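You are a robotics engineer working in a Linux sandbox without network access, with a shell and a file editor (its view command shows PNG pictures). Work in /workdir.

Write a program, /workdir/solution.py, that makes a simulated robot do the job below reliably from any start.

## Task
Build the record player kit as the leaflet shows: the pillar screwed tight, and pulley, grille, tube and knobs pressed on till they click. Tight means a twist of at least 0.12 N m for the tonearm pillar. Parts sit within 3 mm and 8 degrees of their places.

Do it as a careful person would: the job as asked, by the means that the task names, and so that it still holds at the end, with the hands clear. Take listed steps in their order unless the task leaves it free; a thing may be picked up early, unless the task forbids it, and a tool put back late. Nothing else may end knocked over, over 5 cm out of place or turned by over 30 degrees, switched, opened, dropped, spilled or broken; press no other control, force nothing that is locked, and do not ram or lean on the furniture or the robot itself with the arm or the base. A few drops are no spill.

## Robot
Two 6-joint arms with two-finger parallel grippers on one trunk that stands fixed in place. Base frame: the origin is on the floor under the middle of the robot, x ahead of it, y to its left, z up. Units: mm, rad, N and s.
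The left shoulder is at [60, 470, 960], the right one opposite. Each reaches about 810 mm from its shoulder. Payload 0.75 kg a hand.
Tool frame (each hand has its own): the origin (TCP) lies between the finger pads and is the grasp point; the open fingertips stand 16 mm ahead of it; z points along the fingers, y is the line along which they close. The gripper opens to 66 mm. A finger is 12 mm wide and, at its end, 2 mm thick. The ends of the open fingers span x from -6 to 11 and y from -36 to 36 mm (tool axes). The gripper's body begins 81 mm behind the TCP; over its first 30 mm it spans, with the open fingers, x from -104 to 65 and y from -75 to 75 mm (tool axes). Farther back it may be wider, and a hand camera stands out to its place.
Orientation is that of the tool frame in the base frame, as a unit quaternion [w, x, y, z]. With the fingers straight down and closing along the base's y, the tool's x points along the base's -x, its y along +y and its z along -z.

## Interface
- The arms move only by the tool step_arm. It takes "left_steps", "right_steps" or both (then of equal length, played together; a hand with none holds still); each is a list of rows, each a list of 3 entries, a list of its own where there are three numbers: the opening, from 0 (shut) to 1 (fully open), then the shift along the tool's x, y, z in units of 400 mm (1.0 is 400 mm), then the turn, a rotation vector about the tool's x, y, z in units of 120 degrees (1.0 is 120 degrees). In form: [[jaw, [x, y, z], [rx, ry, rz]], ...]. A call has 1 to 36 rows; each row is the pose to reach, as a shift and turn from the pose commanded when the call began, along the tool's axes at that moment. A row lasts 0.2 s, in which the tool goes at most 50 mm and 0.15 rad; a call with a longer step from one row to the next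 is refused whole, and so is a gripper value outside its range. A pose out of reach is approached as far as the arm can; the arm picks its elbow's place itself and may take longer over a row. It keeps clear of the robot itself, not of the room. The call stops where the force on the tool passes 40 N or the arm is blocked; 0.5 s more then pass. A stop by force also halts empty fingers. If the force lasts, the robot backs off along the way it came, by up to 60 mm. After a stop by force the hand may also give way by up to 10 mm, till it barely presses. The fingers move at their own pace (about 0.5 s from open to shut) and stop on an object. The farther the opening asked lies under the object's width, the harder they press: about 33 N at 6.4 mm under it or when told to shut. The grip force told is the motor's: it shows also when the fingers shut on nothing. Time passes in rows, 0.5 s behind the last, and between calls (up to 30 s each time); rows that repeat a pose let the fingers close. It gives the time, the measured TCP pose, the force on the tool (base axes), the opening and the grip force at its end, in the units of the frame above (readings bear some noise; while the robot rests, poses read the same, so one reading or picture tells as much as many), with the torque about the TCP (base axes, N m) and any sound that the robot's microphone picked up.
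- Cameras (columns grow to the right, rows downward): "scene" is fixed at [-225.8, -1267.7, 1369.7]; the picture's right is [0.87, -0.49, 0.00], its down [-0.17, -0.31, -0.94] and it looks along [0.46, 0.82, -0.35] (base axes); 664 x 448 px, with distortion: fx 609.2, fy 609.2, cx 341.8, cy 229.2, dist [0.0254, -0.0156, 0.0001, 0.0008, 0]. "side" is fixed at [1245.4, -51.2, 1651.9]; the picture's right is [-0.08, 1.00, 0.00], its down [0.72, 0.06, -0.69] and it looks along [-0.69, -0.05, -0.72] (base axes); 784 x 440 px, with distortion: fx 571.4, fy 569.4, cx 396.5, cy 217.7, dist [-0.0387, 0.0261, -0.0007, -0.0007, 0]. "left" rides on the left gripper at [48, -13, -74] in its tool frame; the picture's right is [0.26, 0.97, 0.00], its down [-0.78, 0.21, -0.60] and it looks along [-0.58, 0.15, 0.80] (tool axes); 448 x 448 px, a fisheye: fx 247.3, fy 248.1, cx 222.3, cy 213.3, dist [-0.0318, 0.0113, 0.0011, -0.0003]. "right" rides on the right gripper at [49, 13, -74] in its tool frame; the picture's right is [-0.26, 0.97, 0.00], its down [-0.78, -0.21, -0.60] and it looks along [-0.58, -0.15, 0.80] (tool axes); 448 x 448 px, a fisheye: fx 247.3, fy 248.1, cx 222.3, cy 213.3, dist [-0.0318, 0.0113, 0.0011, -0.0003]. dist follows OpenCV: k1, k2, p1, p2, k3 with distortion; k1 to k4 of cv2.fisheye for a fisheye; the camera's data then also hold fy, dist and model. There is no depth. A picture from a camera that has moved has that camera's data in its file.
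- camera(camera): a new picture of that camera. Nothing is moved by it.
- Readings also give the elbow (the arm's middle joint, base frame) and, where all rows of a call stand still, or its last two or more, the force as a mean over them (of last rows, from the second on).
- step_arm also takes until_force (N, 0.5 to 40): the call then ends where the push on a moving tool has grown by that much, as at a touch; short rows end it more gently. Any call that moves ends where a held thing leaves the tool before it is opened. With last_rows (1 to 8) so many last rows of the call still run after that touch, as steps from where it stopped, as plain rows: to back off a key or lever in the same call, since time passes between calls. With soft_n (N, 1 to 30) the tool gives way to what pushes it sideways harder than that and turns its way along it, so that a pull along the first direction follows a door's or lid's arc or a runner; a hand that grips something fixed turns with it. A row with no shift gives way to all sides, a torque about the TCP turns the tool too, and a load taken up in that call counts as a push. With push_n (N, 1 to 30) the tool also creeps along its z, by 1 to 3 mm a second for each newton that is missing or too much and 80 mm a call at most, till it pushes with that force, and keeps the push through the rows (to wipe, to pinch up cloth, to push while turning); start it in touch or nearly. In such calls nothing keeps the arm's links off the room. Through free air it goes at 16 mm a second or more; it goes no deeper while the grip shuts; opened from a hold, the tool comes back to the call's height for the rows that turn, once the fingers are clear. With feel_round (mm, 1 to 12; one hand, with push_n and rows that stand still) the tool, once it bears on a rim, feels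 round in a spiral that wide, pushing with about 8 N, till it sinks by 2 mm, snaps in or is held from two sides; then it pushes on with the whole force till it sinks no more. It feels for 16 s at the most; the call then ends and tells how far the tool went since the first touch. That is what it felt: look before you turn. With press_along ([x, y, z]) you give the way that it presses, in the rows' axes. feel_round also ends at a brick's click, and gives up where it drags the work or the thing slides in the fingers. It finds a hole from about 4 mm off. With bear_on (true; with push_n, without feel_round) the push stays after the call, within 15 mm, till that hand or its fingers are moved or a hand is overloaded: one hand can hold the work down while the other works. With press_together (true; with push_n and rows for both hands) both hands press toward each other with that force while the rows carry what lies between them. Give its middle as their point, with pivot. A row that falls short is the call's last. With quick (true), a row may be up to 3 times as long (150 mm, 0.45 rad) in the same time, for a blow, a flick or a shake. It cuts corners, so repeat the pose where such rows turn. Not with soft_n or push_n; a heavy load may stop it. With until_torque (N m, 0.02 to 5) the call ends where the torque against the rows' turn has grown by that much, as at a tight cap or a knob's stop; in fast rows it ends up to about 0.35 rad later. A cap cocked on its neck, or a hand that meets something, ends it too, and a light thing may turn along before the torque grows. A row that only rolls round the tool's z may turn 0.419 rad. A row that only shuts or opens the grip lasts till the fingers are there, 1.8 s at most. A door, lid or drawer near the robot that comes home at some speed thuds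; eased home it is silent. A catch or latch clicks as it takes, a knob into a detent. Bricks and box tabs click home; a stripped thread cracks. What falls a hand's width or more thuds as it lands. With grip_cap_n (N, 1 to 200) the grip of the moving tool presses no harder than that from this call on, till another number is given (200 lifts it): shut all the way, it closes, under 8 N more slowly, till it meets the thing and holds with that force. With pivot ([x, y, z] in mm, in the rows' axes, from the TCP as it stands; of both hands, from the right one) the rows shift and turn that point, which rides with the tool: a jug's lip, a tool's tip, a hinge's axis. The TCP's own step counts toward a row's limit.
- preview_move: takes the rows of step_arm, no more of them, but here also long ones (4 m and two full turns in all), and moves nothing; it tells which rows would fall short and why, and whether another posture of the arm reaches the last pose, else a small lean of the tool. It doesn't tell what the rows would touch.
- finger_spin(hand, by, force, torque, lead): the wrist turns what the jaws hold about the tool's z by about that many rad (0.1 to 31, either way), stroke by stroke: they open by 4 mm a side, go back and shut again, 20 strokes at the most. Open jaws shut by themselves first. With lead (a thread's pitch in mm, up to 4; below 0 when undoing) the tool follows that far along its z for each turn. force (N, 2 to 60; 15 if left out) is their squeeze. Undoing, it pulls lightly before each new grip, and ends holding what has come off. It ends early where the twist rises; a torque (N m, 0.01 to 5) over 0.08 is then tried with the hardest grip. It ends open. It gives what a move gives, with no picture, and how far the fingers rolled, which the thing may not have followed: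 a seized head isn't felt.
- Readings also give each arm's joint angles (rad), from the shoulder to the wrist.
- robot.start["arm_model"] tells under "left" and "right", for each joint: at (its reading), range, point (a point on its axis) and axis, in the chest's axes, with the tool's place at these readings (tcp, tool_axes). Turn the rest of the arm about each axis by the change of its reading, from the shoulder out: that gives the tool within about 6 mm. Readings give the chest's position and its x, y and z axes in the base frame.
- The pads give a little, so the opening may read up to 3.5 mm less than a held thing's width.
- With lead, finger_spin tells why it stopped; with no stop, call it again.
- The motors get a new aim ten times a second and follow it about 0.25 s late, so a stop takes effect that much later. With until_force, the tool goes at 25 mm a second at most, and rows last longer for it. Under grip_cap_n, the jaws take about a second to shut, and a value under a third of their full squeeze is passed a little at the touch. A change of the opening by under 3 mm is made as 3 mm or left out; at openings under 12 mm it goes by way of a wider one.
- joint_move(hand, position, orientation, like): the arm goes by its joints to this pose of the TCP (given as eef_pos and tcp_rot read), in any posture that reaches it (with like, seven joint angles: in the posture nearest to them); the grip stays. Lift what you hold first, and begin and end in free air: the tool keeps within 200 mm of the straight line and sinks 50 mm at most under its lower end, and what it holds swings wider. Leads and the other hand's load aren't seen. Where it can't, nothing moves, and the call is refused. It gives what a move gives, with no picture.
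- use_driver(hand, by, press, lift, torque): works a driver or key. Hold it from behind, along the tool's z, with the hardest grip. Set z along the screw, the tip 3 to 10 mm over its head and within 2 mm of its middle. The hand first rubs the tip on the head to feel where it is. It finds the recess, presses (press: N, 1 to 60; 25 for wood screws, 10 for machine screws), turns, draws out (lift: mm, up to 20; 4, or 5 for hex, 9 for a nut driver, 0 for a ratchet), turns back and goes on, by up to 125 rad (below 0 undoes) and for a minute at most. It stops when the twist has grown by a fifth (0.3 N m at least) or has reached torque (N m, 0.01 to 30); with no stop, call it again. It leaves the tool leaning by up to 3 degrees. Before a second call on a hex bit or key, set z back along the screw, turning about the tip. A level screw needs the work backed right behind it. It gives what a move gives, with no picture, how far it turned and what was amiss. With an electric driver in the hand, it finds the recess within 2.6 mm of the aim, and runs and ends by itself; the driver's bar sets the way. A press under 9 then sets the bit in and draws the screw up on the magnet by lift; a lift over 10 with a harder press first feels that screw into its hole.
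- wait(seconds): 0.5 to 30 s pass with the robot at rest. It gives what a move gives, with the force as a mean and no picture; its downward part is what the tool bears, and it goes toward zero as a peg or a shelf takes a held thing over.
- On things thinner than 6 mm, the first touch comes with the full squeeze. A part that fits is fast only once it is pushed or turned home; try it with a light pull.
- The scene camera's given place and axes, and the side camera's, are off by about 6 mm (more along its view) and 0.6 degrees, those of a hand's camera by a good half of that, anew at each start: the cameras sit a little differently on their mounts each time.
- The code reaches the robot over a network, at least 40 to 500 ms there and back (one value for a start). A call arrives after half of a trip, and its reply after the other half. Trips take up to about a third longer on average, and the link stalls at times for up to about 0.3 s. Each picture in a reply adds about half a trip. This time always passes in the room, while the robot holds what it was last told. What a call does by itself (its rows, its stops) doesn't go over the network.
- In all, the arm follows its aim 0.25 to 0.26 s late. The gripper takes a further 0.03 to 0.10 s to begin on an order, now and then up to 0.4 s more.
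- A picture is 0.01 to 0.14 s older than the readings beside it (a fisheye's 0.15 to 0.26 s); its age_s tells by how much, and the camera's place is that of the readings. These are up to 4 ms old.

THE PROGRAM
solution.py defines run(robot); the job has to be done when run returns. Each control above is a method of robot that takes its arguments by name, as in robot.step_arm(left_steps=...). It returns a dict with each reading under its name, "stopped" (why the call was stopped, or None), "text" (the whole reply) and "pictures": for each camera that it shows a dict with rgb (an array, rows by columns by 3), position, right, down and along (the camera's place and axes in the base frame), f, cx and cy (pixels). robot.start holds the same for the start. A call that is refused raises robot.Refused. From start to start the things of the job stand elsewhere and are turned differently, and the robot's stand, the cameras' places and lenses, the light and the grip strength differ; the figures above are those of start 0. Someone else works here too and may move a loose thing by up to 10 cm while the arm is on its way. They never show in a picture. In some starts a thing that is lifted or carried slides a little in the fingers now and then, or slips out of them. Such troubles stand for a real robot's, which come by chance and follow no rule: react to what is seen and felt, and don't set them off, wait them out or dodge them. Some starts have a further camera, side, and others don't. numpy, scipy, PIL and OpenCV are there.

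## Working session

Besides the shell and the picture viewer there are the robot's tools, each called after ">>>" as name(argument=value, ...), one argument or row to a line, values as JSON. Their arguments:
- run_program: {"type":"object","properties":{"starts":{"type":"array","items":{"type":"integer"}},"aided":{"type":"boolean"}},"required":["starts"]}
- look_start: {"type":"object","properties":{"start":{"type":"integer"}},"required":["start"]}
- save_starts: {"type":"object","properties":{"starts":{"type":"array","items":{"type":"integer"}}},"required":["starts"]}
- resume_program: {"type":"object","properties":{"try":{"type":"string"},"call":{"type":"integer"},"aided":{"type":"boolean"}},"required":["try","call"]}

Start 0 reads:
clock: 0.0
left_eef_pos: [319.0, 154.1, 1059.4]
left_tcp_rot: [-0.007, 0.002, 1.0, 0.009]
left_ft_force: [0.3, -0.4, 0.4]
left_torque: [0.02, 0.04, 0.01]
left_gripper_width: 66.0
left_grip_force: 0.2
left_joint angles: [0.885, 0.183, 0.0, 1.337, 0.0, 1.644, 0.88]
left_elbow: [132.0, 382.1, 1244.0]
right_eef_pos: [325.7, -715.5, 990.1]
right_tcp_rot: [-0.009, 0.002, 1.0, 0.009]
right_ft_force: [0.9, -0.3, -0.4]
right_torque: [0.01, -0.01, 0.0]
right_gripper_width: 66.0
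right_grip_force: 0.1
right_joint angles: [-0.745, 0.051, 0.0, 1.745, -0.002, 1.374, -0.742]
right_elbow: [115.0, -521.1, 1257.1]
chest position: [-0.1, -0.1, 960.0]
chest axes: [[1.0, 0.0, 0.0], [0.0, 1.0, 0.0], [0.0, 0.0, 1.0]]
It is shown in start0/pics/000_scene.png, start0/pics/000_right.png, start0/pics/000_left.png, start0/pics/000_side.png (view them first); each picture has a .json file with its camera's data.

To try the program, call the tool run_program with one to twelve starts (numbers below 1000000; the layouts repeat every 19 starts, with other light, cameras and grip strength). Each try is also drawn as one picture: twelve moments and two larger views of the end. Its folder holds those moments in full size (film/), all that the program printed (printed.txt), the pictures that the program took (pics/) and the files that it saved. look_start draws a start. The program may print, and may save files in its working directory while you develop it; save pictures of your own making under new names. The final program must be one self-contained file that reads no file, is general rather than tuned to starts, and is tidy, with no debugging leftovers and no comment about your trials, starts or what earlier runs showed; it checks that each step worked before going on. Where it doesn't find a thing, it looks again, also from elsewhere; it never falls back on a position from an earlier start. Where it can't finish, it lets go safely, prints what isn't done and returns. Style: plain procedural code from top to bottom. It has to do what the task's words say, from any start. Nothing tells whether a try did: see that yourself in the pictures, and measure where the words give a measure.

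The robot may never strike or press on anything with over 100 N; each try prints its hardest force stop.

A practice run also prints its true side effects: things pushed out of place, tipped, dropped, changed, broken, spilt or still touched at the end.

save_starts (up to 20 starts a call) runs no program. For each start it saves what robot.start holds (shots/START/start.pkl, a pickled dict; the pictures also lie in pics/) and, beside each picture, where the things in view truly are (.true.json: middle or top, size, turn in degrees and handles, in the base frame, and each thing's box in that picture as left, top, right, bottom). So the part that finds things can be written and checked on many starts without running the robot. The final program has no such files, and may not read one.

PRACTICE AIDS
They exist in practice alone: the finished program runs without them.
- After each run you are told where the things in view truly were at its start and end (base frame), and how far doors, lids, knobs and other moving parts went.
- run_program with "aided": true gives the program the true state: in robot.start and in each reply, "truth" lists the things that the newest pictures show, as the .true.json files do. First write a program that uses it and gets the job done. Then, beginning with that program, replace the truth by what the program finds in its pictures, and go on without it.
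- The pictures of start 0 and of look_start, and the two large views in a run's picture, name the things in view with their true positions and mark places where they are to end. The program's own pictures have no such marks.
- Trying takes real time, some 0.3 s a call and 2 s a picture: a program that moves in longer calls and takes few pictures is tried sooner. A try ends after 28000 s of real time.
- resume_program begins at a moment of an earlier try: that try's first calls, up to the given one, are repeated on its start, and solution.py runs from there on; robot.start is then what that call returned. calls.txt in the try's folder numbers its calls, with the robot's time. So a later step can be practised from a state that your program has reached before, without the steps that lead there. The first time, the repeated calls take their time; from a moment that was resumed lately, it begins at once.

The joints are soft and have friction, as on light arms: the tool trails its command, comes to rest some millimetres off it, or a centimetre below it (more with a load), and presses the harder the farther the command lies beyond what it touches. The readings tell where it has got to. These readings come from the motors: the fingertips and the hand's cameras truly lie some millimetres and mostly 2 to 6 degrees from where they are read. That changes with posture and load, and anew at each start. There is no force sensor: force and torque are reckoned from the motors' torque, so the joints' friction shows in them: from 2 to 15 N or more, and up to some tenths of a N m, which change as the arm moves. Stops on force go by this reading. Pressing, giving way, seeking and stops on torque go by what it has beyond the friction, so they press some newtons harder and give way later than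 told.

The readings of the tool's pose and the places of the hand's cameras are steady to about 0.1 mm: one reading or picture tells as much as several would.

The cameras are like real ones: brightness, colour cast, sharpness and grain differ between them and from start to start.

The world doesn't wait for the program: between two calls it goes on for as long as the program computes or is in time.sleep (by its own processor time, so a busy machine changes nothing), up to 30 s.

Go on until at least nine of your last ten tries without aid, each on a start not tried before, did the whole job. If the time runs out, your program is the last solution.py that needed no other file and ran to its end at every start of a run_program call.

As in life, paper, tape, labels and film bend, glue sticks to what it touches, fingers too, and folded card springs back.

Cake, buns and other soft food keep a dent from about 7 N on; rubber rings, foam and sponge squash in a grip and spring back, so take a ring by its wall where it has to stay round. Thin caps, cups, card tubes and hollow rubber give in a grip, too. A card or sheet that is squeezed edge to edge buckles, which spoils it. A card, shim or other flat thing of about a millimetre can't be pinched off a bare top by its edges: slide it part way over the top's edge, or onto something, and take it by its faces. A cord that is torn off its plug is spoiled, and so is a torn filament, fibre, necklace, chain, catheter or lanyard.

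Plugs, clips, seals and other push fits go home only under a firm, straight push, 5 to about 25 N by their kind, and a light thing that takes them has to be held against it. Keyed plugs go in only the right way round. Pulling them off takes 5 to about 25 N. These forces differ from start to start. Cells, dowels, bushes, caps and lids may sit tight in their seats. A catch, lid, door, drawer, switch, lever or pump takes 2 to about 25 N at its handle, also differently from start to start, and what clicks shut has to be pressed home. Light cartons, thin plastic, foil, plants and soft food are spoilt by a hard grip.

```bash
cd /workdir; ls -laR . | head -60; for f in start0/pics/*.json; do echo $f; cat $f; echo; done; nproc; free -g; python3 -c "import cv2, numpy, scipy; print(cv2.__version__, numpy.__version__, scipy.__version__)"; python3 --version; pip list 2>/dev/null | head -80
```

```text
.:
total 16
drwxr-xr-x  4 agent agent 4096 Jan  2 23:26 .
drwxr-xr-x 22 root  root  4096 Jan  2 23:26 ..
drwxr-xr-x  2 agent agent 4096 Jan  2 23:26 pics
drwxr-xr-x  3 agent agent 4096 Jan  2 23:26 start0

./pics:
total 8
drwxr-xr-x 2 agent agent 4096 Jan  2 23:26 .
drwxr-xr-x 4 agent agent 4096 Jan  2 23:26 ..

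./start0:
total 12
drwxr-xr-x 3 agent agent 4096 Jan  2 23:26 .
drwxr-xr-x 4 agent agent 4096 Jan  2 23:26 ..
drwxr-xr-x 2 agent agent 4096 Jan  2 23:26 pics

./start0/pics:
total 1528
drwxr-xr-x 2 agent agent   4096 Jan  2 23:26 .
drwxr-xr-x 3 agent agent   4096 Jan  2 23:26 ..
-rw-r--r-- 1 agent agent    271 Jan  1  1970 000_left.json
-rw-r--r-- 1 agent agent 252177 Jan  1  1970 000_left.png
-rw-r--r-- 1 agent agent    274 Jan  1  1970 000_right.json
-rw-r--r-- 1 agent agent 301693 Jan  1  1970 000_right.png
-rw-r--r-- 1 agent agent    275 Jan  1  1970 000_scene.json
-rw-r--r-- 1 agent agent 414356 Jan  1  1970 000_scene.png
-rw-r--r-- 1 agent agent    274 Jan  1  1970 000_side.json
-rw-r--r-- 1 agent agent 565009 Jan  1  1970 000_side.png
start0/pics/000_left.json
{"position": [271.7, 139.5, 1133.9], "right": [-0.2526, 0.9674, 0.0208], "down": [0.7851, 0.1924, 0.5888], "along": [0.5655, 0.165, -0.808], "f": 247.3, "cx": 222.3, "cy": 213.3, "fy": 248.1, "dist": [-0.0318, 0.0113, 0.0011, -0.0003], "model": "fisheye", "age_s": 0.221}
start0/pics/000_right.json
{"position": [277.2, -702.8, 1063.7], "right": [0.2603, 0.9654, 0.0117], "down": [0.7866, -0.2192, 0.5772], "along": [0.5599, -0.141, -0.8165], "f": 247.3, "cx": 222.3, "cy": 213.3, "fy": 248.1, "dist": [-0.0318, 0.0113, 0.0011, -0.0003], "model": "fisheye", "age_s": 0.222}
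start0/pics/000_scene.json
{"position": [-225.8, -1267.7, 1369.7], "right": [0.873, -0.4878, 0.0], "down": [-0.1705, -0.3051, -0.9369], "along": [0.457, 0.8179, -0.3495], "f": 609.2, "cx": 341.8, "cy": 229.2, "fy": 609.2, "dist": [0.0254, -0.0156, 0.0001, 0.0008, 0], "model": "radial", "age_s": 0.019}
start0/pics/000_side.json
{"position": [1245.4, -51.2, 1651.9], "right": [-0.0773, 0.997, 0.0], "down": [0.7207, 0.0558, -0.691], "along": [-0.689, -0.0534, -0.7228], "f": 571.4, "cx": 396.5, "cy": 217.7, "fy": 569.4, "dist": [-0.0387, 0.0261, -0.0007, -0.0007, 0], "model": "radial", "age_s": 0.035}
2
               total        used        free      shared  buff/cache   available
Mem:               3           0           3           0           0           3
Swap:              0           0           0
4.12.0 2.3.5 1.16.1
Python 3.13.15
```

View /workdir/start0/pics/000_scene.png

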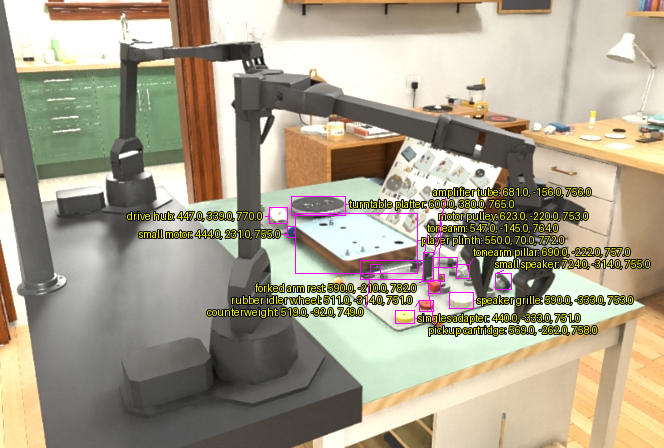

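View /workdir/start0/pics/000_right.png

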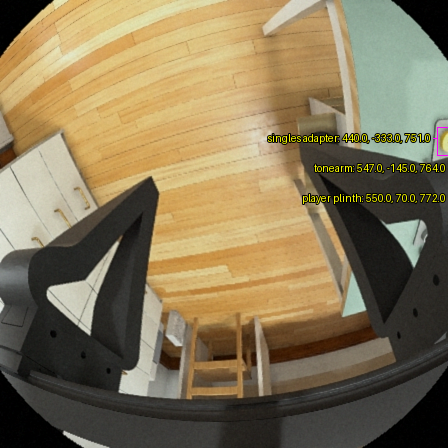

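View /workdir/start0/pics/000_left.png

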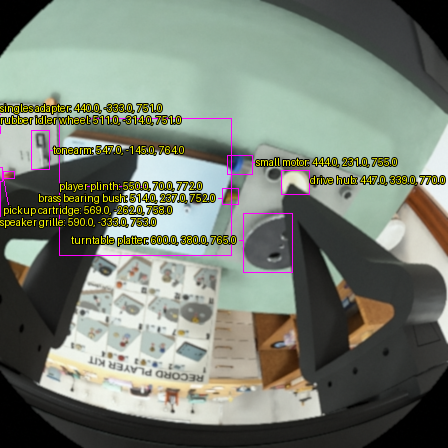

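View /workdir/start0/pics/000_side.png

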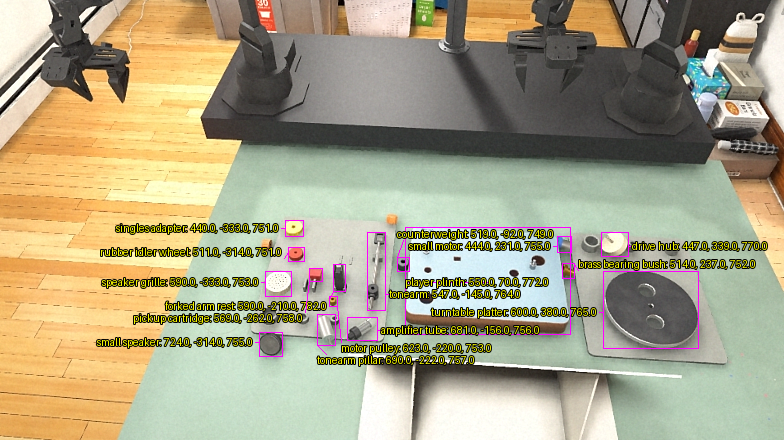

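>>> save_starts(
  starts=[0,1,2,3,4,5,6,7,8,9,10,11,12,13,14,15,16,17,18,19],
)

```text
shots/0: start.pkl, pics/000_scene.true.json, pics/000_right.true.json, pics/000_left.true.json, pics/000_side.true.json
shots/1: start.pkl, pics/000_scene.true.json, pics/000_right.true.json, pics/000_left.true.json, pics/000_side.true.json
shots/2: start.pkl, pics/000_scene.true.json, pics/000_right.true.json, pics/000_left.true.json, pics/000_side.true.json
shots/3: start.pkl, pics/000_scene.true.json, pics/000_right.true.json, pics/000_left.true.json, pics/000_side.true.json
shots/4: start.pkl, pics/000_scene.true.json, pics/000_right.true.json, pics/000_left.true.json, pics/000_side.true.json
shots/5: start.pkl, pics/000_scene.true.json, pics/000_right.true.json, pics/000_left.true.json, pics/000_side.true.json
shots/6: start.pkl, pics/000_scene.true.json, pics/000_right.true.json, pics/000_left.true.json, pics/000_side.true.json
shots/7: start.pkl, pics/000_scene.true.json, pics/000_right.true.json, pics/000_left.true.json, pics/000_side.true.json
shots/8: start.pkl, pics/000_scene.true.json, pics/000_right.true.json, pics/000_left.true.json, pics/000_side.true.json
shots/9: start.pkl, pics/000_scene.true.json, pics/000_right.true.json, pics/000_left.true.json, pics/000_side.true.json
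shots/10: start.pkl, pics/000_scene.true.json, pics/000_right.true.json, pics/000_left.true.json, pics/000_side.true.json
shots/11: start.pkl, pics/000_scene.true.json, pics/000_right.true.json, pics/000_left.true.json, pics/000_side.true.json
shots/12: start.pkl, pics/000_scene.true.json, pics/000_right.true.json, pics/000_left.true.json, pics/000_side.true.json
shots/13: start.pkl, pics/000_scene.true.json, pics/000_right.true.json, pics/000_left.true.json, pics/000_side.true.json
shots/14: start.pkl, pics/000_scene.true.json, pics/000_right.true.json, pics/000_left.true.json, pics/000_side.true.json
shots/15: start.pkl, pics/000_scene.true.json, pics/000_right.true.json, pics/000_left.true.json, pics/000_side.true.json
shots/16: start.pkl, pics/000_scene.true.json, pics/000_right.true.json, pics/000_left.true.json, pics/000_side.true.json
shots/17: start.pkl, pics/000_scene.true.json, pics/000_right.true.json, pics/000_left.true.json, pics/000_side.true.json
shots/18: start.pkl, pics/000_scene.true.json, pics/000_right.true.json, pics/000_left.true.json, pics/000_side.true.json
shots/19: start.pkl, pics/000_scene.true.json, pics/000_right.true.json, pics/000_left.true.json, pics/000_side.true.json
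```

```bash
cd /workdir; ls -la shots/0 shots/0/pics; cat shots/0/pics/000_side.true.json; echo; python3 -c "
import pickle
d=pickle.load(open('shots/0/start.pkl','rb'))
for k,v in d.items():
    if k=='pictures':
        for c,p in v.items(): print(c,{a:(b.shape if hasattr(b,'shape') and a=='rgb' else b) for a,b in p.items()})
    else: print(k,repr(v))
"
```

```text
shots/0:
total 3076
drwxr-xr-x  3 agent agent    4096 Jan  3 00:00 .
drwxr-xr-x 22 agent agent    4096 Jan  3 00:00 ..
drwxr-xr-x  2 agent agent    4096 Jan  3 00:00 pics
-rw-r--r--  1 agent agent 3136988 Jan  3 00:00 start.pkl

shots/0/pics:
total 1552
drwxr-xr-x 2 agent agent   4096 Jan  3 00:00 .
drwxr-xr-x 3 agent agent   4096 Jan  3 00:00 ..
-rw-r--r-- 1 agent agent    271 Jan  1  1970 000_left.json
-rw-r--r-- 1 agent agent 242274 Jan  1  1970 000_left.png
-rw-r--r-- 1 agent agent   2622 Jan  1  1970 000_left.true.json
-rw-r--r-- 1 agent agent    274 Jan  1  1970 000_right.json
-rw-r--r-- 1 agent agent 313606 Jan  1  1970 000_right.png
-rw-r--r-- 1 agent agent   2429 Jan  1  1970 000_right.true.json
-rw-r--r-- 1 agent agent    275 Jan  1  1970 000_scene.json
-rw-r--r-- 1 agent agent 410444 Jan  1  1970 000_scene.png
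-rw-r--r-- 1 agent agent   2777 Jan  1  1970 000_scene.true.json
-rw-r--r-- 1 agent agent    274 Jan  1  1970 000_side.json
-rw-r--r-- 1 agent agent 570773 Jan  1  1970 000_side.png
-rw-r--r-- 1 agent agent   2806 Jan  1  1970 000_side.true.json
{"time_s": 0.0, "things": [{"name": "player plinth", "centre": [550.0, 70.0, 772.0], "size": [300.0, 220.0, 64.0], "yaw": -90.0, "tilt": 0, "foot_top_z": [740.0, 804.0], "box": [405, 227, 570, 334]}, {"name": "brass bearing bush", "centre": [514.0, 237.0, 752.0], "size": [28.0, 28.0, 27.0], "yaw": -27.0, "tilt": 71, "foot_top_z": [729.0, 774.0], "box": [562, 263, 574, 278]}, {"name": "small motor", "centre": [444.0, 231.0, 755.0], "size": [30.0, 30.0, 41.0], "yaw": -3.0, "tilt": 81, "foot_top_z": [731.0, 779.0], "box": [557, 236, 571, 252]}, {"name": "rubber idler wheel", "centre": [511.0, -314.0, 751.0], "size": [30.0, 30.0, 11.0], "yaw": -91.0, "tilt": 0, "foot_top_z": [746.0, 757.0], "box": [288, 247, 304, 261]}, {"name": "drive hub", "centre": [447.0, 339.0, 770.0], "size": [50.0, 50.0, 60.0], "yaw": 48.0, "tilt": 44, "foot_top_z": [724.0, 815.0], "box": [601, 232, 628, 256]}, {"name": "turntable platter", "centre": [600.0, 380.0, 765.0], "size": [170.0, 170.0, 10.0], "yaw": 0.0, "tilt": 0, "foot_top_z": [760.0, 770.0], "box": [603, 271, 698, 348]}, {"name": "singles adapter", "centre": [440.0, -333.0, 751.0], "size": [38.0, 38.0, 11.0], "yaw": -90.0, "tilt": 0, "foot_top_z": [746.0, 757.0], "box": [285, 220, 303, 236]}, {"name": "forked arm rest", "centre": [590.0, -210.0, 782.0], "size": [18.0, 14.0, 70.0], "yaw": -90.0, "tilt": 0, "foot_top_z": [747.0, 817.0], "box": [333, 264, 345, 291]}, {"name": "tonearm", "centre": [547.0, -145.0, 764.0], "size": [22.0, 194.0, 16.0], "yaw": -90.0, "tilt": 0, "foot_top_z": [756.0, 772.0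], "box": [367, 232, 385, 310]}, {"name": "counterweight", "centre": [519.0, -92.0, 749.0], "size": [24.0, 18.0, 24.0], "yaw": -11.0, "tilt": 90, "foot_top_z": [740.0, 758.0], "box": [397, 257, 409, 271]}, {"name": "pickup cartridge", "centre": [569.0, -262.0, 758.0], "size": [18.0, 24.0, 24.0], "yaw": -180.0, "tilt": 0, "foot_top_z": [746.0, 770.0], "box": [309, 268, 322, 281]}, {"name": "small speaker", "centre": [724.0, -314.0, 755.0], "size": [42.0, 42.0, 23.0], "yaw": 152.0, "tilt": 57, "foot_top_z": [729.0, 782.0], "box": [259, 332, 282, 356]}, {"name": "motor pulley", "centre": [623.0, -220.0, 753.0], "size": [14.0, 14.0, 14.0], "yaw": 31.0, "tilt": 0, "foot_top_z": [746.0, 760.0], "box": [329, 296, 337, 306]}, {"name": "tonearm pillar", "centre": [690.0, -222.0, 757.0], "size": [23.0, 23.0, 70.0], "yaw": 114.0, "tilt": 90, "foot_top_z": [743.0, 771.0], "box": [317, 314, 335, 345]}, {"name": "speaker grille", "centre": [590.0, -333.0, 753.0], "size": [50.0, 50.0, 14.0], "yaw": -90.0, "tilt": 0, "foot_top_z": [746.0, 760.0], "box": [265, 271, 291, 296]}, {"name": "amplifier tube", "centre": [681.0, -156.0, 756.0], "size": [22.0, 22.0, 65.0], "yaw": 51.0, "tilt": 91, "foot_top_z": [742.0, 771.0], "box": [347, 317, 377, 340]}]}
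stopped None
text 'clock: 0.0\nleft_eef_pos: [319.0, 154.1, 1059.4]\nleft_tcp_rot: [-0.007, 0.002, 1.0, 0.009]\nleft_ft_force: [0.3, -0.4, 0.4]\nleft_torque: [0.02, 0.04, 0.01]\nleft_gripper_width: 66.0\nleft_grip_force: 0.2\nleft_joint angles: [0.885, 0.183, 0.0, 1.337, 0.0, 1.644, 0.88]\nleft_elbow: [132.0, 382.1, 1244.0]\nright_eef_pos: [325.7, -715.5, 990.1]\nright_tcp_rot: [-0.009, 0.002, 1.0, 0.009]\nright_ft_force: [0.9, -0.3, -0.4]\nright_torque: [0.01, -0.01, 0.0]\nright_gripper_width: 66.0\nright_grip_force: 0.1\nright_joint angles: [-0.745, 0.051, 0.0, 1.745, -0.002, 1.374, -0.742]\nright_elbow: [115.0, -521.1, 1257.1]\nchest position: [-0.1, -0.1, 960.0]\nchest axes: [[1.0, 0.0, 0.0], [0.0, 1.0, 0.0], [0.0, 0.0, 1.0]]'
clock 0.0
left_eef_pos [319.0, 154.1, 1059.4]
left_tcp_rot [-0.007, 0.002, 1.0, 0.009]
left_ft_force [0.3, -0.4, 0.4]
left_torque [0.02, 0.04, 0.01]
left_gripper_width 66.0
left_grip_force 0.2
left_joint angles [0.885, 0.183, 0.0, 1.337, 0.0, 1.644, 0.88]
left_elbow [132.0, 382.1, 1244.0]
right_eef_pos [325.7, -715.5, 990.1]
right_tcp_rot [-0.009, 0.002, 1.0, 0.009]
right_ft_force [0.9, -0.3, -0.4]
right_torque [0.01, -0.01, 0.0]
right_gripper_width 66.0
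right_grip_force 0.1
right_joint angles [-0.745, 0.051, 0.0, 1.745, -0.002, 1.374, -0.742]
right_elbow [115.0, -521.1, 1257.1]
chest position [-0.1, -0.1, 960.0]
chest axes [[1.0, 0.0, 0.0], [0.0, 1.0, 0.0], [0.0, 0.0, 1.0]]
scene {'position': array([ -225.8, -1267.7,  1369.7]), 'right': array([ 0.873 , -0.4878,  0.    ]), 'down': array([-0.1705, -0.3051, -0.9369]), 'along': array([ 0.457 ,  0.8179, -0.3495]), 'f': 609.2, 'cx': 341.8, 'cy': 229.2, 'fy': 609.2, 'dist': array([ 0.0254, -0.0156,  0.0001,  0.0008,  0.    ]), 'model': 'radial', 'age_s': 0.019, 'rgb': (448, 664, 3)}
right {'position': array([ 277.2, -702.8, 1063.7]), 'right': array([0.2603, 0.9654, 0.0117]), 'down': array([ 0.7866, -0.2192,  0.5772]), 'along': array([ 0.5599, -0.141 , -0.8165]), 'f': 247.3, 'cx': 222.3, 'cy': 213.3, 'fy': 248.1, 'dist': array([-0.0318,  0.0113,  0.0011, -0.0003]), 'model': 'fisheye', 'age_s': 0.222, 'rgb': (448, 448, 3)}
left {'position': array([ 271.7,  139.5, 1133.9]), 'right': array([-0.2526,  0.9674,  0.0208]), 'down': array([0.7851, 0.1924, 0.5888]), 'along': array([ 0.5655,  0.165 , -0.808 ]), 'f': 247.3, 'cx': 222.3, 'cy': 213.3, 'fy': 248.1, 'dist': array([-0.0318,  0.0113,  0.0011, -0.0003]), 'model': 'fisheye', 'age_s': 0.221, 'rgb': (448, 448, 3)}
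side {'position': array([1245.4,  -51.2, 1651.9]), 'right': array([-0.0773,  0.997 ,  0.    ]), 'down': array([ 0.7207,  0.0558, -0.691 ]), 'along': array([-0.689 , -0.0534, -0.7228]), 'f': 571.4, 'cx': 396.5, 'cy': 217.7, 'fy': 569.4, 'dist': array([-0.0387,  0.0261, -0.0007, -0.0007,  0.    ]), 'model': 'radial', 'age_s': 0.035, 'rgb': (440, 784, 3)}
arm_model {'left': {'at': [0.88418, 0.18396, 0.0, 1.33692, 0.0007, 1.64427, 0.88034], 'range': [[-3.05433, 3.05433], [-1.81514, 1.22173], [0.0, 0.0], [0.03491, 3.10669], [-3.05433, 3.05433], [-1.8326, 2.19911], [-3.05433, 3.05433]], 'point': [[60.0, 470.0, -48.0], [60.0, 470.0, 0.0], [60.0, 470.0, 0.0], [131.9, 382.3, 284.0], [258.5, 227.8, 294.0], [321.8, 150.6, 299.0], [320.2, 152.4, 194.3]], 'axis': [[0.0, 0.0, -1.0], [0.7734, 0.6339, 0.0], [0.0, 0.0, 0.0], [0.7734, 0.6339, 0.0], [-0.6332, 0.7724, -0.05], [0.7734, 0.6339, -0.0008], [0.0154, -0.0177, 0.9997]], 'slides': [False, False, False, False, False, False, False], 'tcp': [318.8, 154.1, 99.4], 'tool_axes': [[-0.9999, 0.0029, 0.0147], [0.0032, 0.9998, 0.0176], [-0.0146, 0.0177, -0.9997]]}, 'right': {'at': [-0.74508, 0.05079, 0.0, 1.74498, -0.0014, 1.3727, -0.74194], 'range': [[-3.05433, 3.05433], [-1.81514, 1.22173], [0.0, 0.0], [0.03491, 3.10669], [-3.05433, 3.05433], [-1.8326, 2.19911], [-3.05433, 3.05433]], 'point': [[60.0, -470.0, -48.1], [60.0, -470.0, 0.0], [60.0, -470.0, 0.0], [114.9, -520.7, 296.6], [258.2, -652.9, 252.0], [329.9, -719.0, 229.6], [327.7, -717.2, 124.9]], 'axis': [[0.0, 0.0, 1.0], [0.6781, 0.735, 0.0], [0.0, 0.0, 0.0], [0.6781, 0.735, 0.0], [0.7165, -0.661, -0.2232], [0.6778, 0.7352, -0.0014], [-0.0208, 0.0173, -0.9996]], 'slides': [False, False, False, False, False, False, False], 'tcp': [325.8, -715.5, 30.0], 'tool_axes': [[-0.9998, 0.0036,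 0.02], [0.0039, 0.9998, 0.0172], [-0.02, 0.0173, -0.9997]]}}
```

```bash
cd /workdir; mkdir -p v; cat > up.py <<'E'
import sys,cv2
def up(src,dst,s=2,box=None):
    im=cv2.imread(src)
    if box: im=im[box[1]:box[3],box[0]:box[2]]
    cv2.imwrite(dst,cv2.resize(im,None,fx=s,fy=s,interpolation=cv2.INTER_CUBIC))
if __name__=='__main__':
    a=sys.argv
    up(a[1],a[2],float(a[3]),[int(x) for x in a[4:8]] if len(a)>4 else None)
E
python3 up.py shots/0/pics/000_side.png v/a.png 3.5 230 190 740 400
python3 up.py shots/0/pics/000_scene.png v/b.png 5 250 110 550 350
python3 up.py shots/0/pics/000_left.png v/c.png 3
```

```text
(no output)
```

View /workdir/v/a.png

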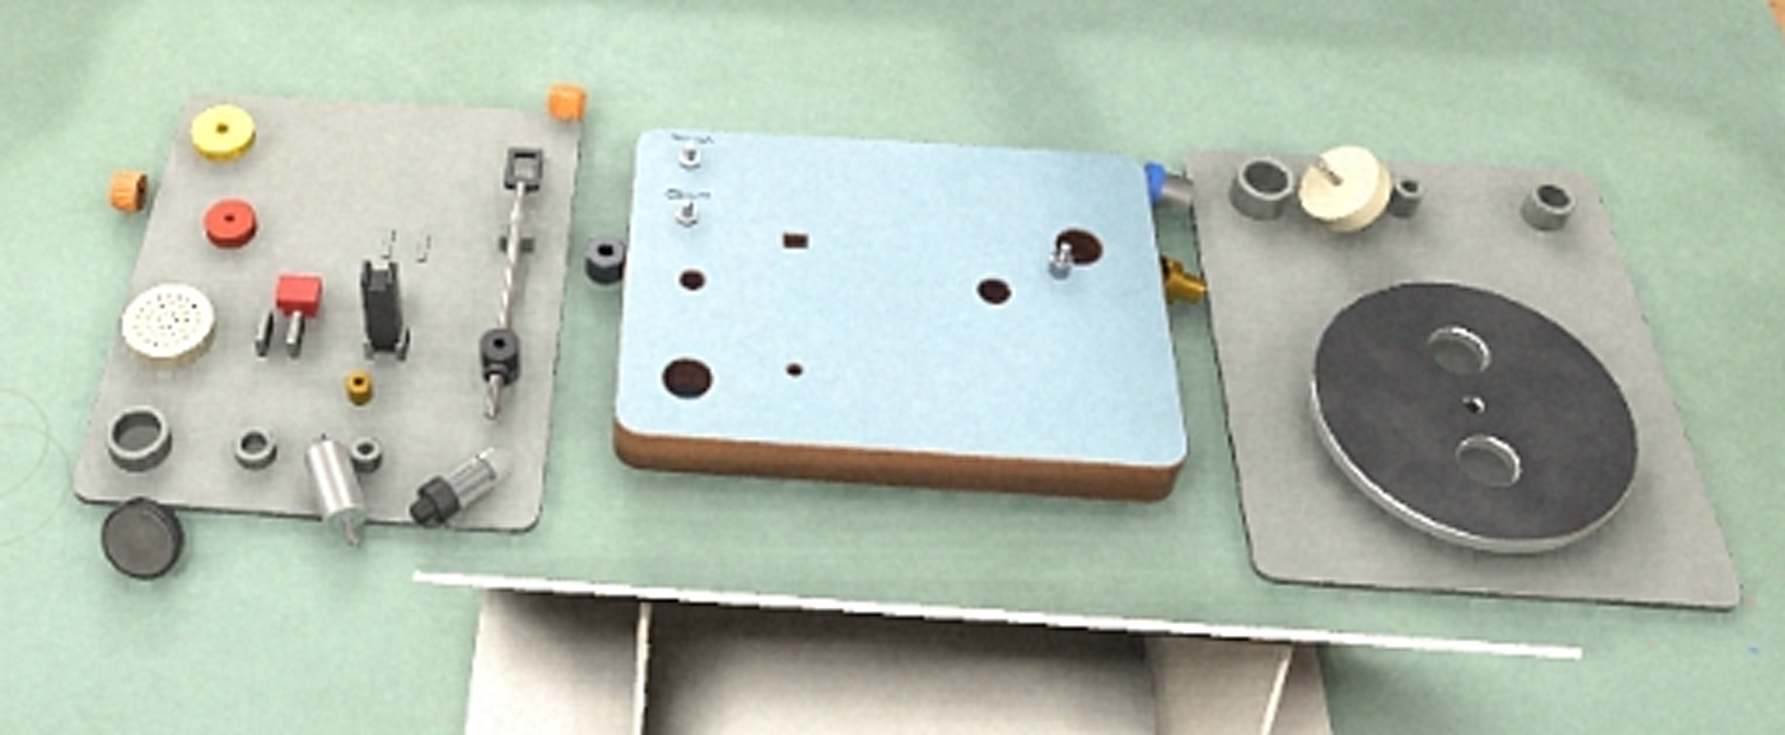

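View /workdir/v/b.png

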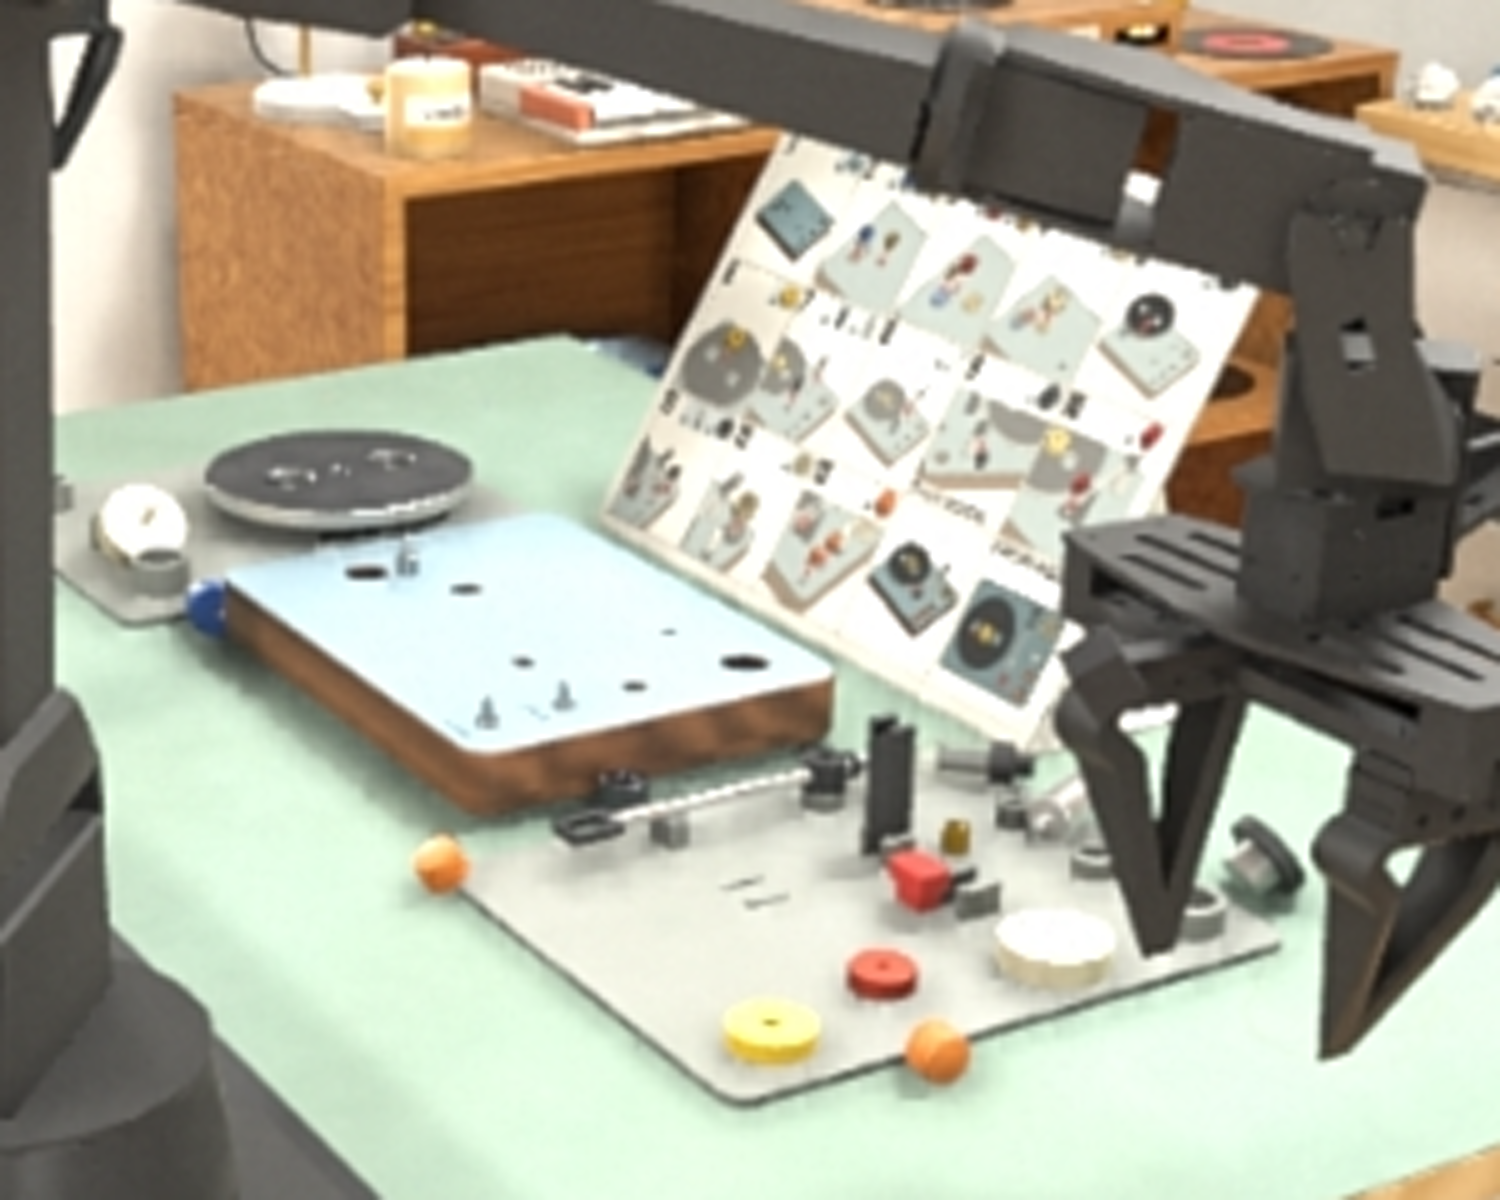

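View /workdir/v/c.png

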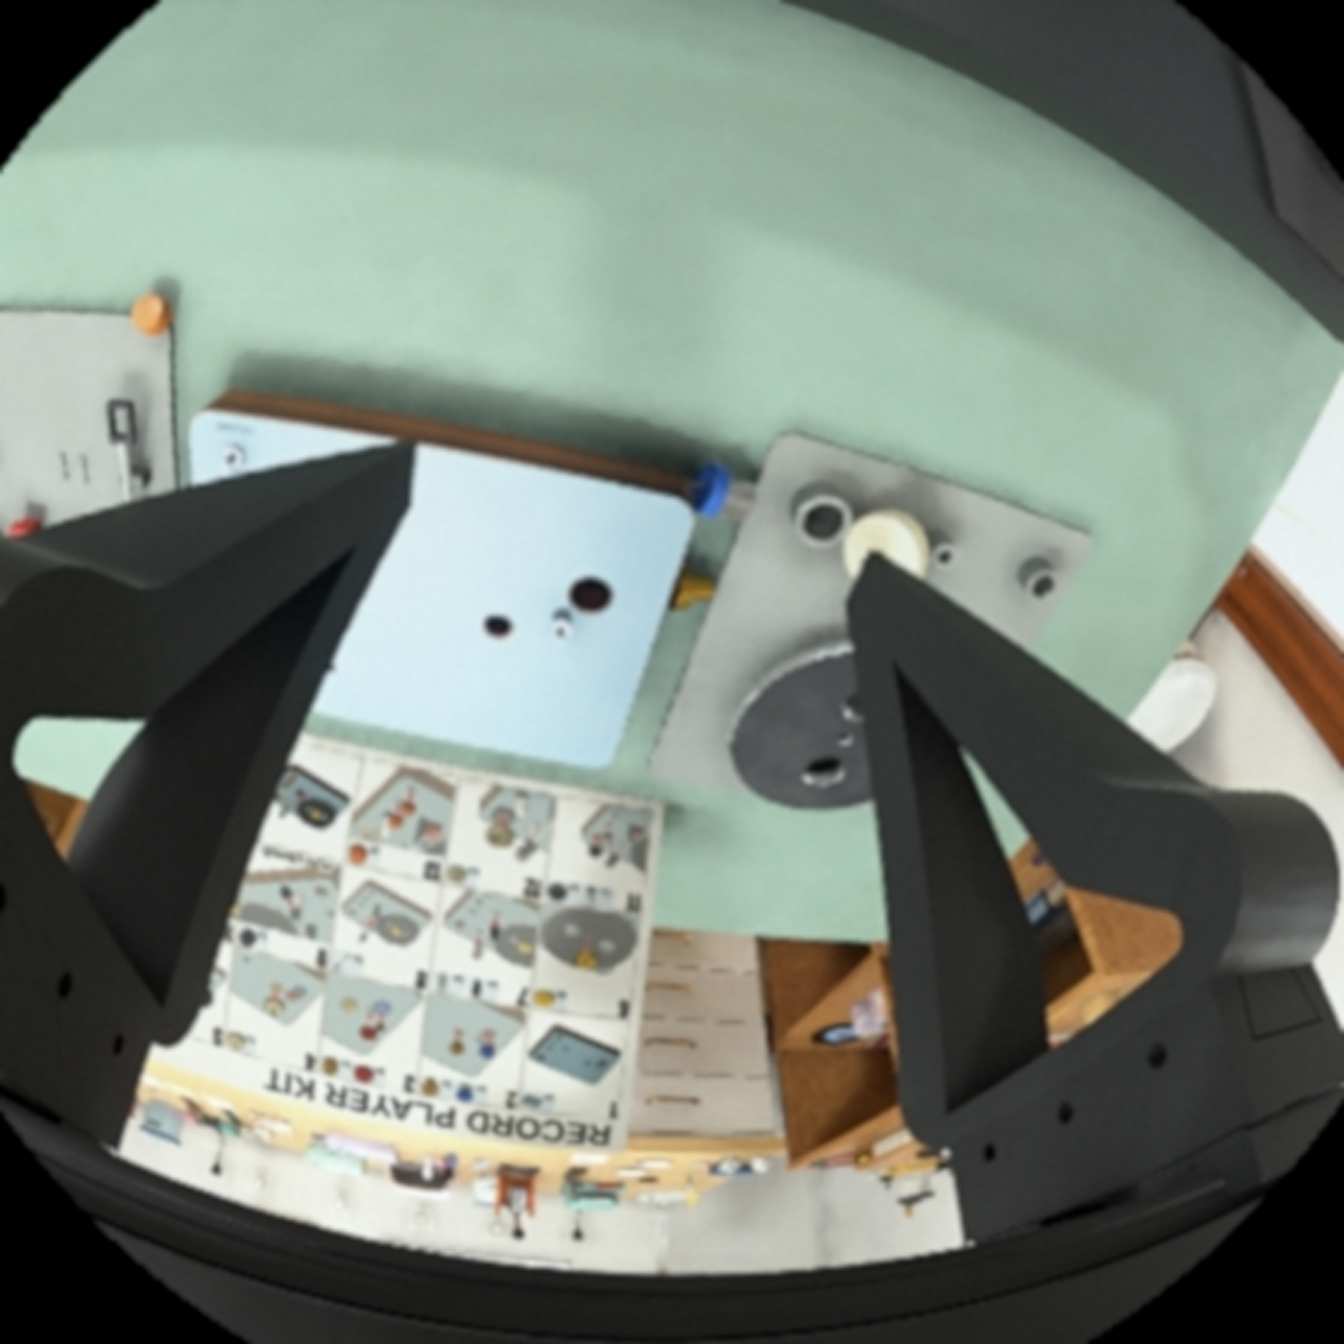

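```bash
cd /workdir; python3 - <<'E'
import json,glob,collections
T={}
for s in range(20):
    t={}
    for f in glob.glob(f'shots/{s}/pics/*.true.json'):
        j=json.load(open(f))
        if s==0: print(f,[k for k in j])
        for th in j['things']: t[th['name']]=th
    T[s]=t
names=sorted({n for t in T.values() for n in t})
for n in names:
    print(n, {tuple(t[n]['size']) for t in T.values() if n in t}, {k for t in T.values() if n in t for k in t[n]}-{'name','centre','size','yaw','tilt','foot_top_z','box'})
    print('   '+' | '.join(f"{s}:{int(t[n]['centre'][0])},{int(t[n]['centre'][1])},{int(t[n]['centre'][2])} y{int(t[n]['yaw'])} t{t[n]['tilt']}" for s,t in T.items() if n in t))
E
```

```text
shots/0/pics/000_side.true.json ['time_s', 'things']
shots/0/pics/000_scene.true.json ['time_s', 'things']
shots/0/pics/000_right.true.json ['time_s', 'things']
shots/0/pics/000_left.true.json ['time_s', 'things']
amplifier tube {(22.0, 22.0, 65.0)} set()
   0:681,-156,756 y51 t91 | 1:720,-254,750 y2 t91 | 2:628,-367,757 y-37 t91 | 3:705,-341,755 y-30 t80 | 4:760,-392,751 y-41 t92 | 5:682,-167,757 y141 t91 | 6:743,-289,751 y168 t92 | 7:629,-359,756 y-168 t91 | 8:672,-56,754 y74 t103 | 9:756,-258,751 y-171 t92 | 10:737,-252,751 y-126 t92 | 11:652,-90,750 y-48 t91 | 12:563,-307,757 y56 t91 | 13:744,-375,751 y179 t92 | 14:521,-268,756 y120 t91 | 15:727,-321,751 y-66 t92 | 16:678,-284,757 y180 t91 | 17:670,-335,757 y47 t92 | 18:692,-330,757 y-113 t91 | 19:681,-156,756 y51 t91
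brass bearing bush {(28.0, 28.0, 27.0)} set()
   0:514,237,752 y-27 t71 | 1:410,390,759 y-152 t0 | 2:477,347,759 y-25 t0 | 3:506,451,753 y101 t180 | 4:442,506,753 y-71 t180 | 5:459,518,752 y-168 t71 | 6:470,212,759 y-88 t0 | 7:502,162,759 y85 t0 | 8:524,535,759 y-157 t0 | 9:460,477,759 y145 t0 | 10:562,452,753 y67 t180 | 11:543,499,759 y-2 t0 | 12:464,415,759 y160 t0 | 13:458,223,763 y174 t0 | 14:387,363,752 y116 t71 | 15:464,404,759 y47 t0 | 16:409,432,759 y-11 t0 | 17:404,379,759 y-4 t0 | 18:693,166,759 y160 t0 | 19:514,237,752 y-27 t71
counterweight {(24.0, 18.0, 24.0)} set()
   0:519,-92,749 y-11 t90 | 1:628,-355,758 y-59 t0 | 2:678,-169,752 y128 t0 | 3:553,-190,752 y-98 t101 | 4:550,-256,758 y-177 t11 | 5:547,-257,758 y-143 t0 | 6:650,-337,758 y140 t63 | 7:687,-255,758 y-56 t11 | 8:546,-134,758 y53 t87 | 9:693,-136,758 y-15 t0 | 10:630,-350,758 y64 t0 | 11:693,-237,758 y-121 t11 | 12:671,-173,758 y-147 t0 | 13:569,-183,749 y-6 t90 | 14:632,-323,758 y-99 t11 | 15:629,-143,749 y-4 t90 | 16:695,-148,752 y-158 t0 | 17:515,-309,758 y-90 t7 | 18:679,-241,758 y114 t0 | 19:519,-92,749 y-11 t90
drive hub {(50.0, 50.0, 60.0)} set()
   0:447,339,770 y48 t44 | 1:398,285,765 y103 t56 | 2:489,291,770 y-36 t44 | 3:470,236,770 y-71 t43 | 4:370,351,765 y-109 t90 | 5:470,341,770 y-14 t44 | 6:462,326,770 y166 t44 | 7:356,308,762 y-52 t134 | 8:461,446,770 y126 t44 | 9:436,401,777 y-87 t0 | 10:446,265,777 y85 t2 | 11:431,392,777 y104 t4 | 12:436,359,770 y154 t44 | 13:409,335,776 y88 t0 | 14:372,214,764 y112 t43 | 15:388,340,766 y-106 t55 | 16:473,302,770 y91 t43 | 17:432,324,770 y-160 t44 | 18:449,287,777 y-91 t0 | 19:447,339,770 y48 t44
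forked arm rest {(18.0, 14.0, 70.0)} set()
   0:590,-210,782 y-90 t0 | 1:590,-310,782 y-90 t0 | 2:590,-310,782 y-90 t0 | 3:590,-310,782 y-90 t0 | 4:590,-260,782 y-90 t0 | 5:590,-210,782 y-90 t0 | 6:590,-310,782 y-90 t0 | 7:590,-310,782 y-90 t0 | 8:590,-160,782 y-90 t0 | 9:590,-210,782 y-90 t0 | 10:590,-310,782 y-90 t0 | 11:590,-210,782 y-90 t0 | 12:590,-260,782 y-90 t0 | 13:590,-310,782 y-90 t0 | 14:590,-310,782 y-90 t0 | 15:590,-260,782 y-90 t0 | 16:590,-260,782 y-90 t0 | 17:590,-310,782 y-90 t0 | 18:590,-310,782 y-90 t0 | 19:590,-210,782 y-90 t0
motor pulley {(14.0, 14.0, 14.0)} set()
   0:623,-220,753 y31 t0 | 1:716,-342,747 y20 t0 | 2:680,-227,753 y7 t0 | 3:520,-279,753 y34 t0 | 4:564,-156,747 y104 t0 | 5:719,-236,747 y-138 t0 | 6:714,-333,747 y89 t90 | 7:538,-382,753 y32 t0 | 8:533,-205,753 y32 t0 | 9:554,-258,753 y-18 t0 | 10:686,-357,753 y-99 t0 | 11:532,-278,753 y-165 t0 | 12:515,-320,753 y-90 t0 | 13:631,-339,753 y99 t0 | 14:545,-205,747 y-76 t0 | 15:709,-227,747 y117 t0 | 16:626,-149,747 y178 t90 | 17:692,-228,753 y95 t0 | 18:555,-333,753 y177 t0 | 19:623,-220,753 y31 t0
pickup cartridge {(18.0, 24.0, 24.0)} set()
   0:569,-262,758 y-180 t0 | 1:632,-304,758 y-6 t0 | 2:540,-376,758 y-85 t0 | 3:535,-361,758 y10 t0 | 4:535,-319,758 y159 t0 | 5:630,-226,758 y-53 t0 | 6:541,-364,758 y-115 t0 | 7:705,-152,748 y15 t74 | 8:590,-220,760 y-90 t0 | 9:590,-270,760 y-90 t0 | 10:536,-298,758 y-92 t0 | 11:632,-280,758 y78 t0 | 12:625,-240,758 y169 t0 | 13:740,-318,748 y-29 t74 | 14:620,-195,751 y69 t74 | 15:555,-266,758 y0 t0 | 16:552,-249,758 y-11 t0 | 17:715,-310,750 y151 t73 | 18:677,-286,758 y-11 t0 | 19:569,-262,758 y-180 t0
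player plinth {(300.0, 220.0, 64.0)} set()
   0:550,70,772 y-90 t0 | 1:551,-15,772 y-90 t0 | 2:546,12,772 y3 t0 | 3:550,-26,772 y-92 t0 | 4:482,3,772 y-170 t0 | 5:550,70,772 y-90 t0 | 6:479,-19,772 y167 t0 | 7:476,-34,772 y-174 t0 | 8:550,120,772 y-90 t0 | 9:531,69,772 y79 t0 | 10:463,-19,772 y12 t0 | 11:555,77,772 y-89 t0 | 12:550,20,772 y-90 t0 | 13:551,-21,772 y-91 t0 | 14:550,-30,772 y-90 t0 | 15:550,20,772 y-90 t0 | 16:550,20,772 y-90 t0 | 17:550,-30,772 y-90 t0 | 18:506,-33,772 y176 t0 | 19:550,70,772 y-90 t0
rubber idler wheel {(30.0, 30.0, 11.0)} set()
   0:511,-314,751 y-91 t0 | 1:515,-433,751 y-90 t0 | 2:515,-433,751 y-90 t0 | 3:722,-399,745 y37 t0 | 4:515,-383,751 y-90 t0 | 5:535,-300,751 y-173 t0 | 6:515,-433,751 y-90 t0 | 7:725,-335,745 y-46 t0 | 8:507,-263,751 y-118 t0 | 9:515,-333,751 y-90 t0 | 10:515,-433,751 y-90 t0 | 11:515,-333,751 y-90 t0 | 12:515,-383,751 y-90 t0 | 13:508,-307,754 y53 t0 | 14:508,-407,751 y-84 t0 | 15:531,-358,751 y57 t0 | 16:521,-357,751 y85 t0 | 17:515,-433,751 y-90 t0 | 18:510,-407,751 y-174 t0 | 19:511,-314,751 y-91 t0
singles adapter {(38.0, 38.0, 11.0)} set()
   0:440,-333,751 y-90 t0 | 1:503,-321,753 y2 t6 | 2:440,-433,751 y-90 t0 | 3:410,-387,751 y113 t0 | 4:444,-404,751 y-160 t0 | 5:410,-137,751 y149 t0 | 6:412,-236,751 y78 t0 | 7:405,-467,750 y-104 t16 | 8:440,-283,751 y-90 t0 | 9:423,-332,751 y-1 t0 | 10:416,-422,751 y135 t0 | 11:408,-304,751 y46 t0 | 12:454,-393,751 y19 t0 | 13:504,-374,751 y-132 t0 | 14:443,-420,751 y90 t0 | 15:405,-378,751 y-24 t0 | 16:465,-373,751 y-29 t0 | 17:406,-468,750 y-165 t16 | 18:440,-433,751 y-90 t0 | 19:440,-333,751 y-90 t0
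small motor {(30.0, 30.0, 41.0)} set()
   0:444,231,755 y-3 t81 | 1:556,434,755 y-178 t81 | 2:476,216,766 y113 t0 | 3:369,361,755 y51 t81 | 4:480,176,755 y-7 t81 | 5:502,236,762 y-7 t46 | 6:413,131,755 y-136 t81 | 7:363,219,755 y101 t81 | 8:364,504,755 y-111 t81 | 9:407,334,766 y-122 t0 | 10:481,341,766 y1 t0 | 11:461,328,766 y154 t0 | 12:449,243,767 y-84 t0 | 13:472,320,766 y93 t0 | 14:495,137,761 y-105 t53 | 15:619,195,755 y-160 t81 | 16:410,179,755 y13 t81 | 17:638,137,761 y-13 t54 | 18:488,169,766 y123 t0 | 19:444,231,755 y-3 t81
small speaker {(42.0, 42.0, 23.0)} set()
   0:724,-314,755 y152 t57 | 1:718,-395,751 y104 t0 | 2:724,-432,751 y-73 t0 | 3:652,-392,757 y-10 t0 | 4:665,-383,758 y-90 t0 | 5:665,-333,758 y-90 t0 | 6:674,-406,758 y21 t2 | 7:665,-433,758 y-90 t0 | 8:722,-234,751 y73 t0 | 9:693,-325,758 y1 t3 | 10:665,-433,758 y-90 t0 | 11:665,-333,758 y-90 t0 | 12:665,-383,758 y-90 t0 | 13:717,-438,755 y-46 t57 | 14:665,-433,758 y-90 t0 | 15:665,-383,758 y-90 t0 | 16:665,-383,758 y-90 t0 | 17:665,-433,758 y-90 t0 | 18:665,-433,758 y-90 t0 | 19:724,-314,755 y152 t57
speaker grille {(50.0, 50.0, 14.0)} set()
   0:590,-333,753 y-90 t0 | 1:590,-433,753 y-90 t0 | 2:590,-433,753 y-90 t0 | 3:564,-425,753 y117 t0 | 4:590,-383,753 y-90 t0 | 5:590,-333,753 y-90 t0 | 6:590,-433,753 y-90 t0 | 7:590,-433,753 y-90 t0 | 8:590,-283,753 y-90 t0 | 9:577,-324,753 y8 t0 | 10:590,-433,753 y-90 t0 | 11:590,-333,753 y-90 t0 | 12:590,-383,753 y-90 t0 | 13:614,-414,753 y148 t0 | 14:590,-433,753 y-90 t0 | 15:590,-383,753 y-90 t0 | 16:590,-383,753 y-90 t0 | 17:590,-433,753 y-90 t0 | 18:590,-433,753 y-90 t0 | 19:590,-333,753 y-90 t0
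tonearm {(22.0, 194.0, 16.0)} set()
   0:547,-145,764 y-90 t0 | 1:547,-245,764 y-90 t0 | 2:547,-245,764 y-90 t0 | 3:547,-245,764 y-90 t0 | 4:547,-195,764 y-90 t0 | 5:547,-145,764 y-90 t0 | 6:547,-245,764 y-90 t0 | 7:547,-245,764 y-90 t0 | 8:522,-77,755 y-106 t17 | 9:547,-145,764 y-90 t0 | 10:547,-245,764 y-90 t0 | 11:547,-145,764 y-90 t0 | 12:547,-195,764 y-90 t0 | 13:547,-245,764 y-90 t0 | 14:547,-245,764 y-90 t0 | 15:547,-195,764 y-90 t0 | 16:547,-195,764 y-90 t0 | 17:560,-248,757 y-110 t36 | 18:547,-245,764 y-90 t0 | 19:547,-145,764 y-90 t0
tonearm pillar {(23.0, 23.0, 70.0)} set()
   0:690,-222,757 y114 t90 | 1:537,-372,757 y-173 t90 | 2:556,-158,751 y-72 t90 | 3:718,-289,751 y-1 t90 | 4:582,-353,770 y9 t79 | 5:678,-231,757 y24 t90 | 6:636,-296,757 y-79 t90 | 7:626,-290,757 y-139 t90 | 8:687,-119,757 y36 t90 | 9:720,-186,752 y-38 t90 | 10:689,-168,751 y-127 t90 | 11:679,-192,757 y-124 t90 | 12:595,-149,751 y80 t90 | 13:625,-288,757 y143 t90 | 14:715,-384,755 y-50 t81 | 15:632,-310,757 y146 t90 | 16:677,-237,757 y-74 t90 | 17:550,-352,758 y141 t90 | 18:549,-292,757 y2 t90 | 19:690,-222,757 y114 t90
turntable platter {(170.0, 170.0, 10.0)} set()
   0:600,380,765 y0 t0 | 1:600,280,765 y0 t0 | 2:611,276,765 y1 t0 | 3:600,280,765 y0 t0 | 4:600,330,765 y0 t0 | 5:600,380,765 y0 t0 | 6:600,280,765 y0 t0 | 7:600,280,765 y0 t0 | 8:601,413,765 y0 t0 | 9:595,409,765 y3 t0 | 10:596,277,765 y1 t0 | 11:600,380,765 y0 t0 | 12:600,344,765 y6 t0 | 13:598,299,765 y-4 t0 | 14:600,280,765 y0 t0 | 15:588,340,765 y1 t0 | 16:595,323,765 y-3 t0 | 17:591,282,765 y3 t0 | 18:609,284,765 y-1 t0 | 19:600,380,765 y0 t0
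```

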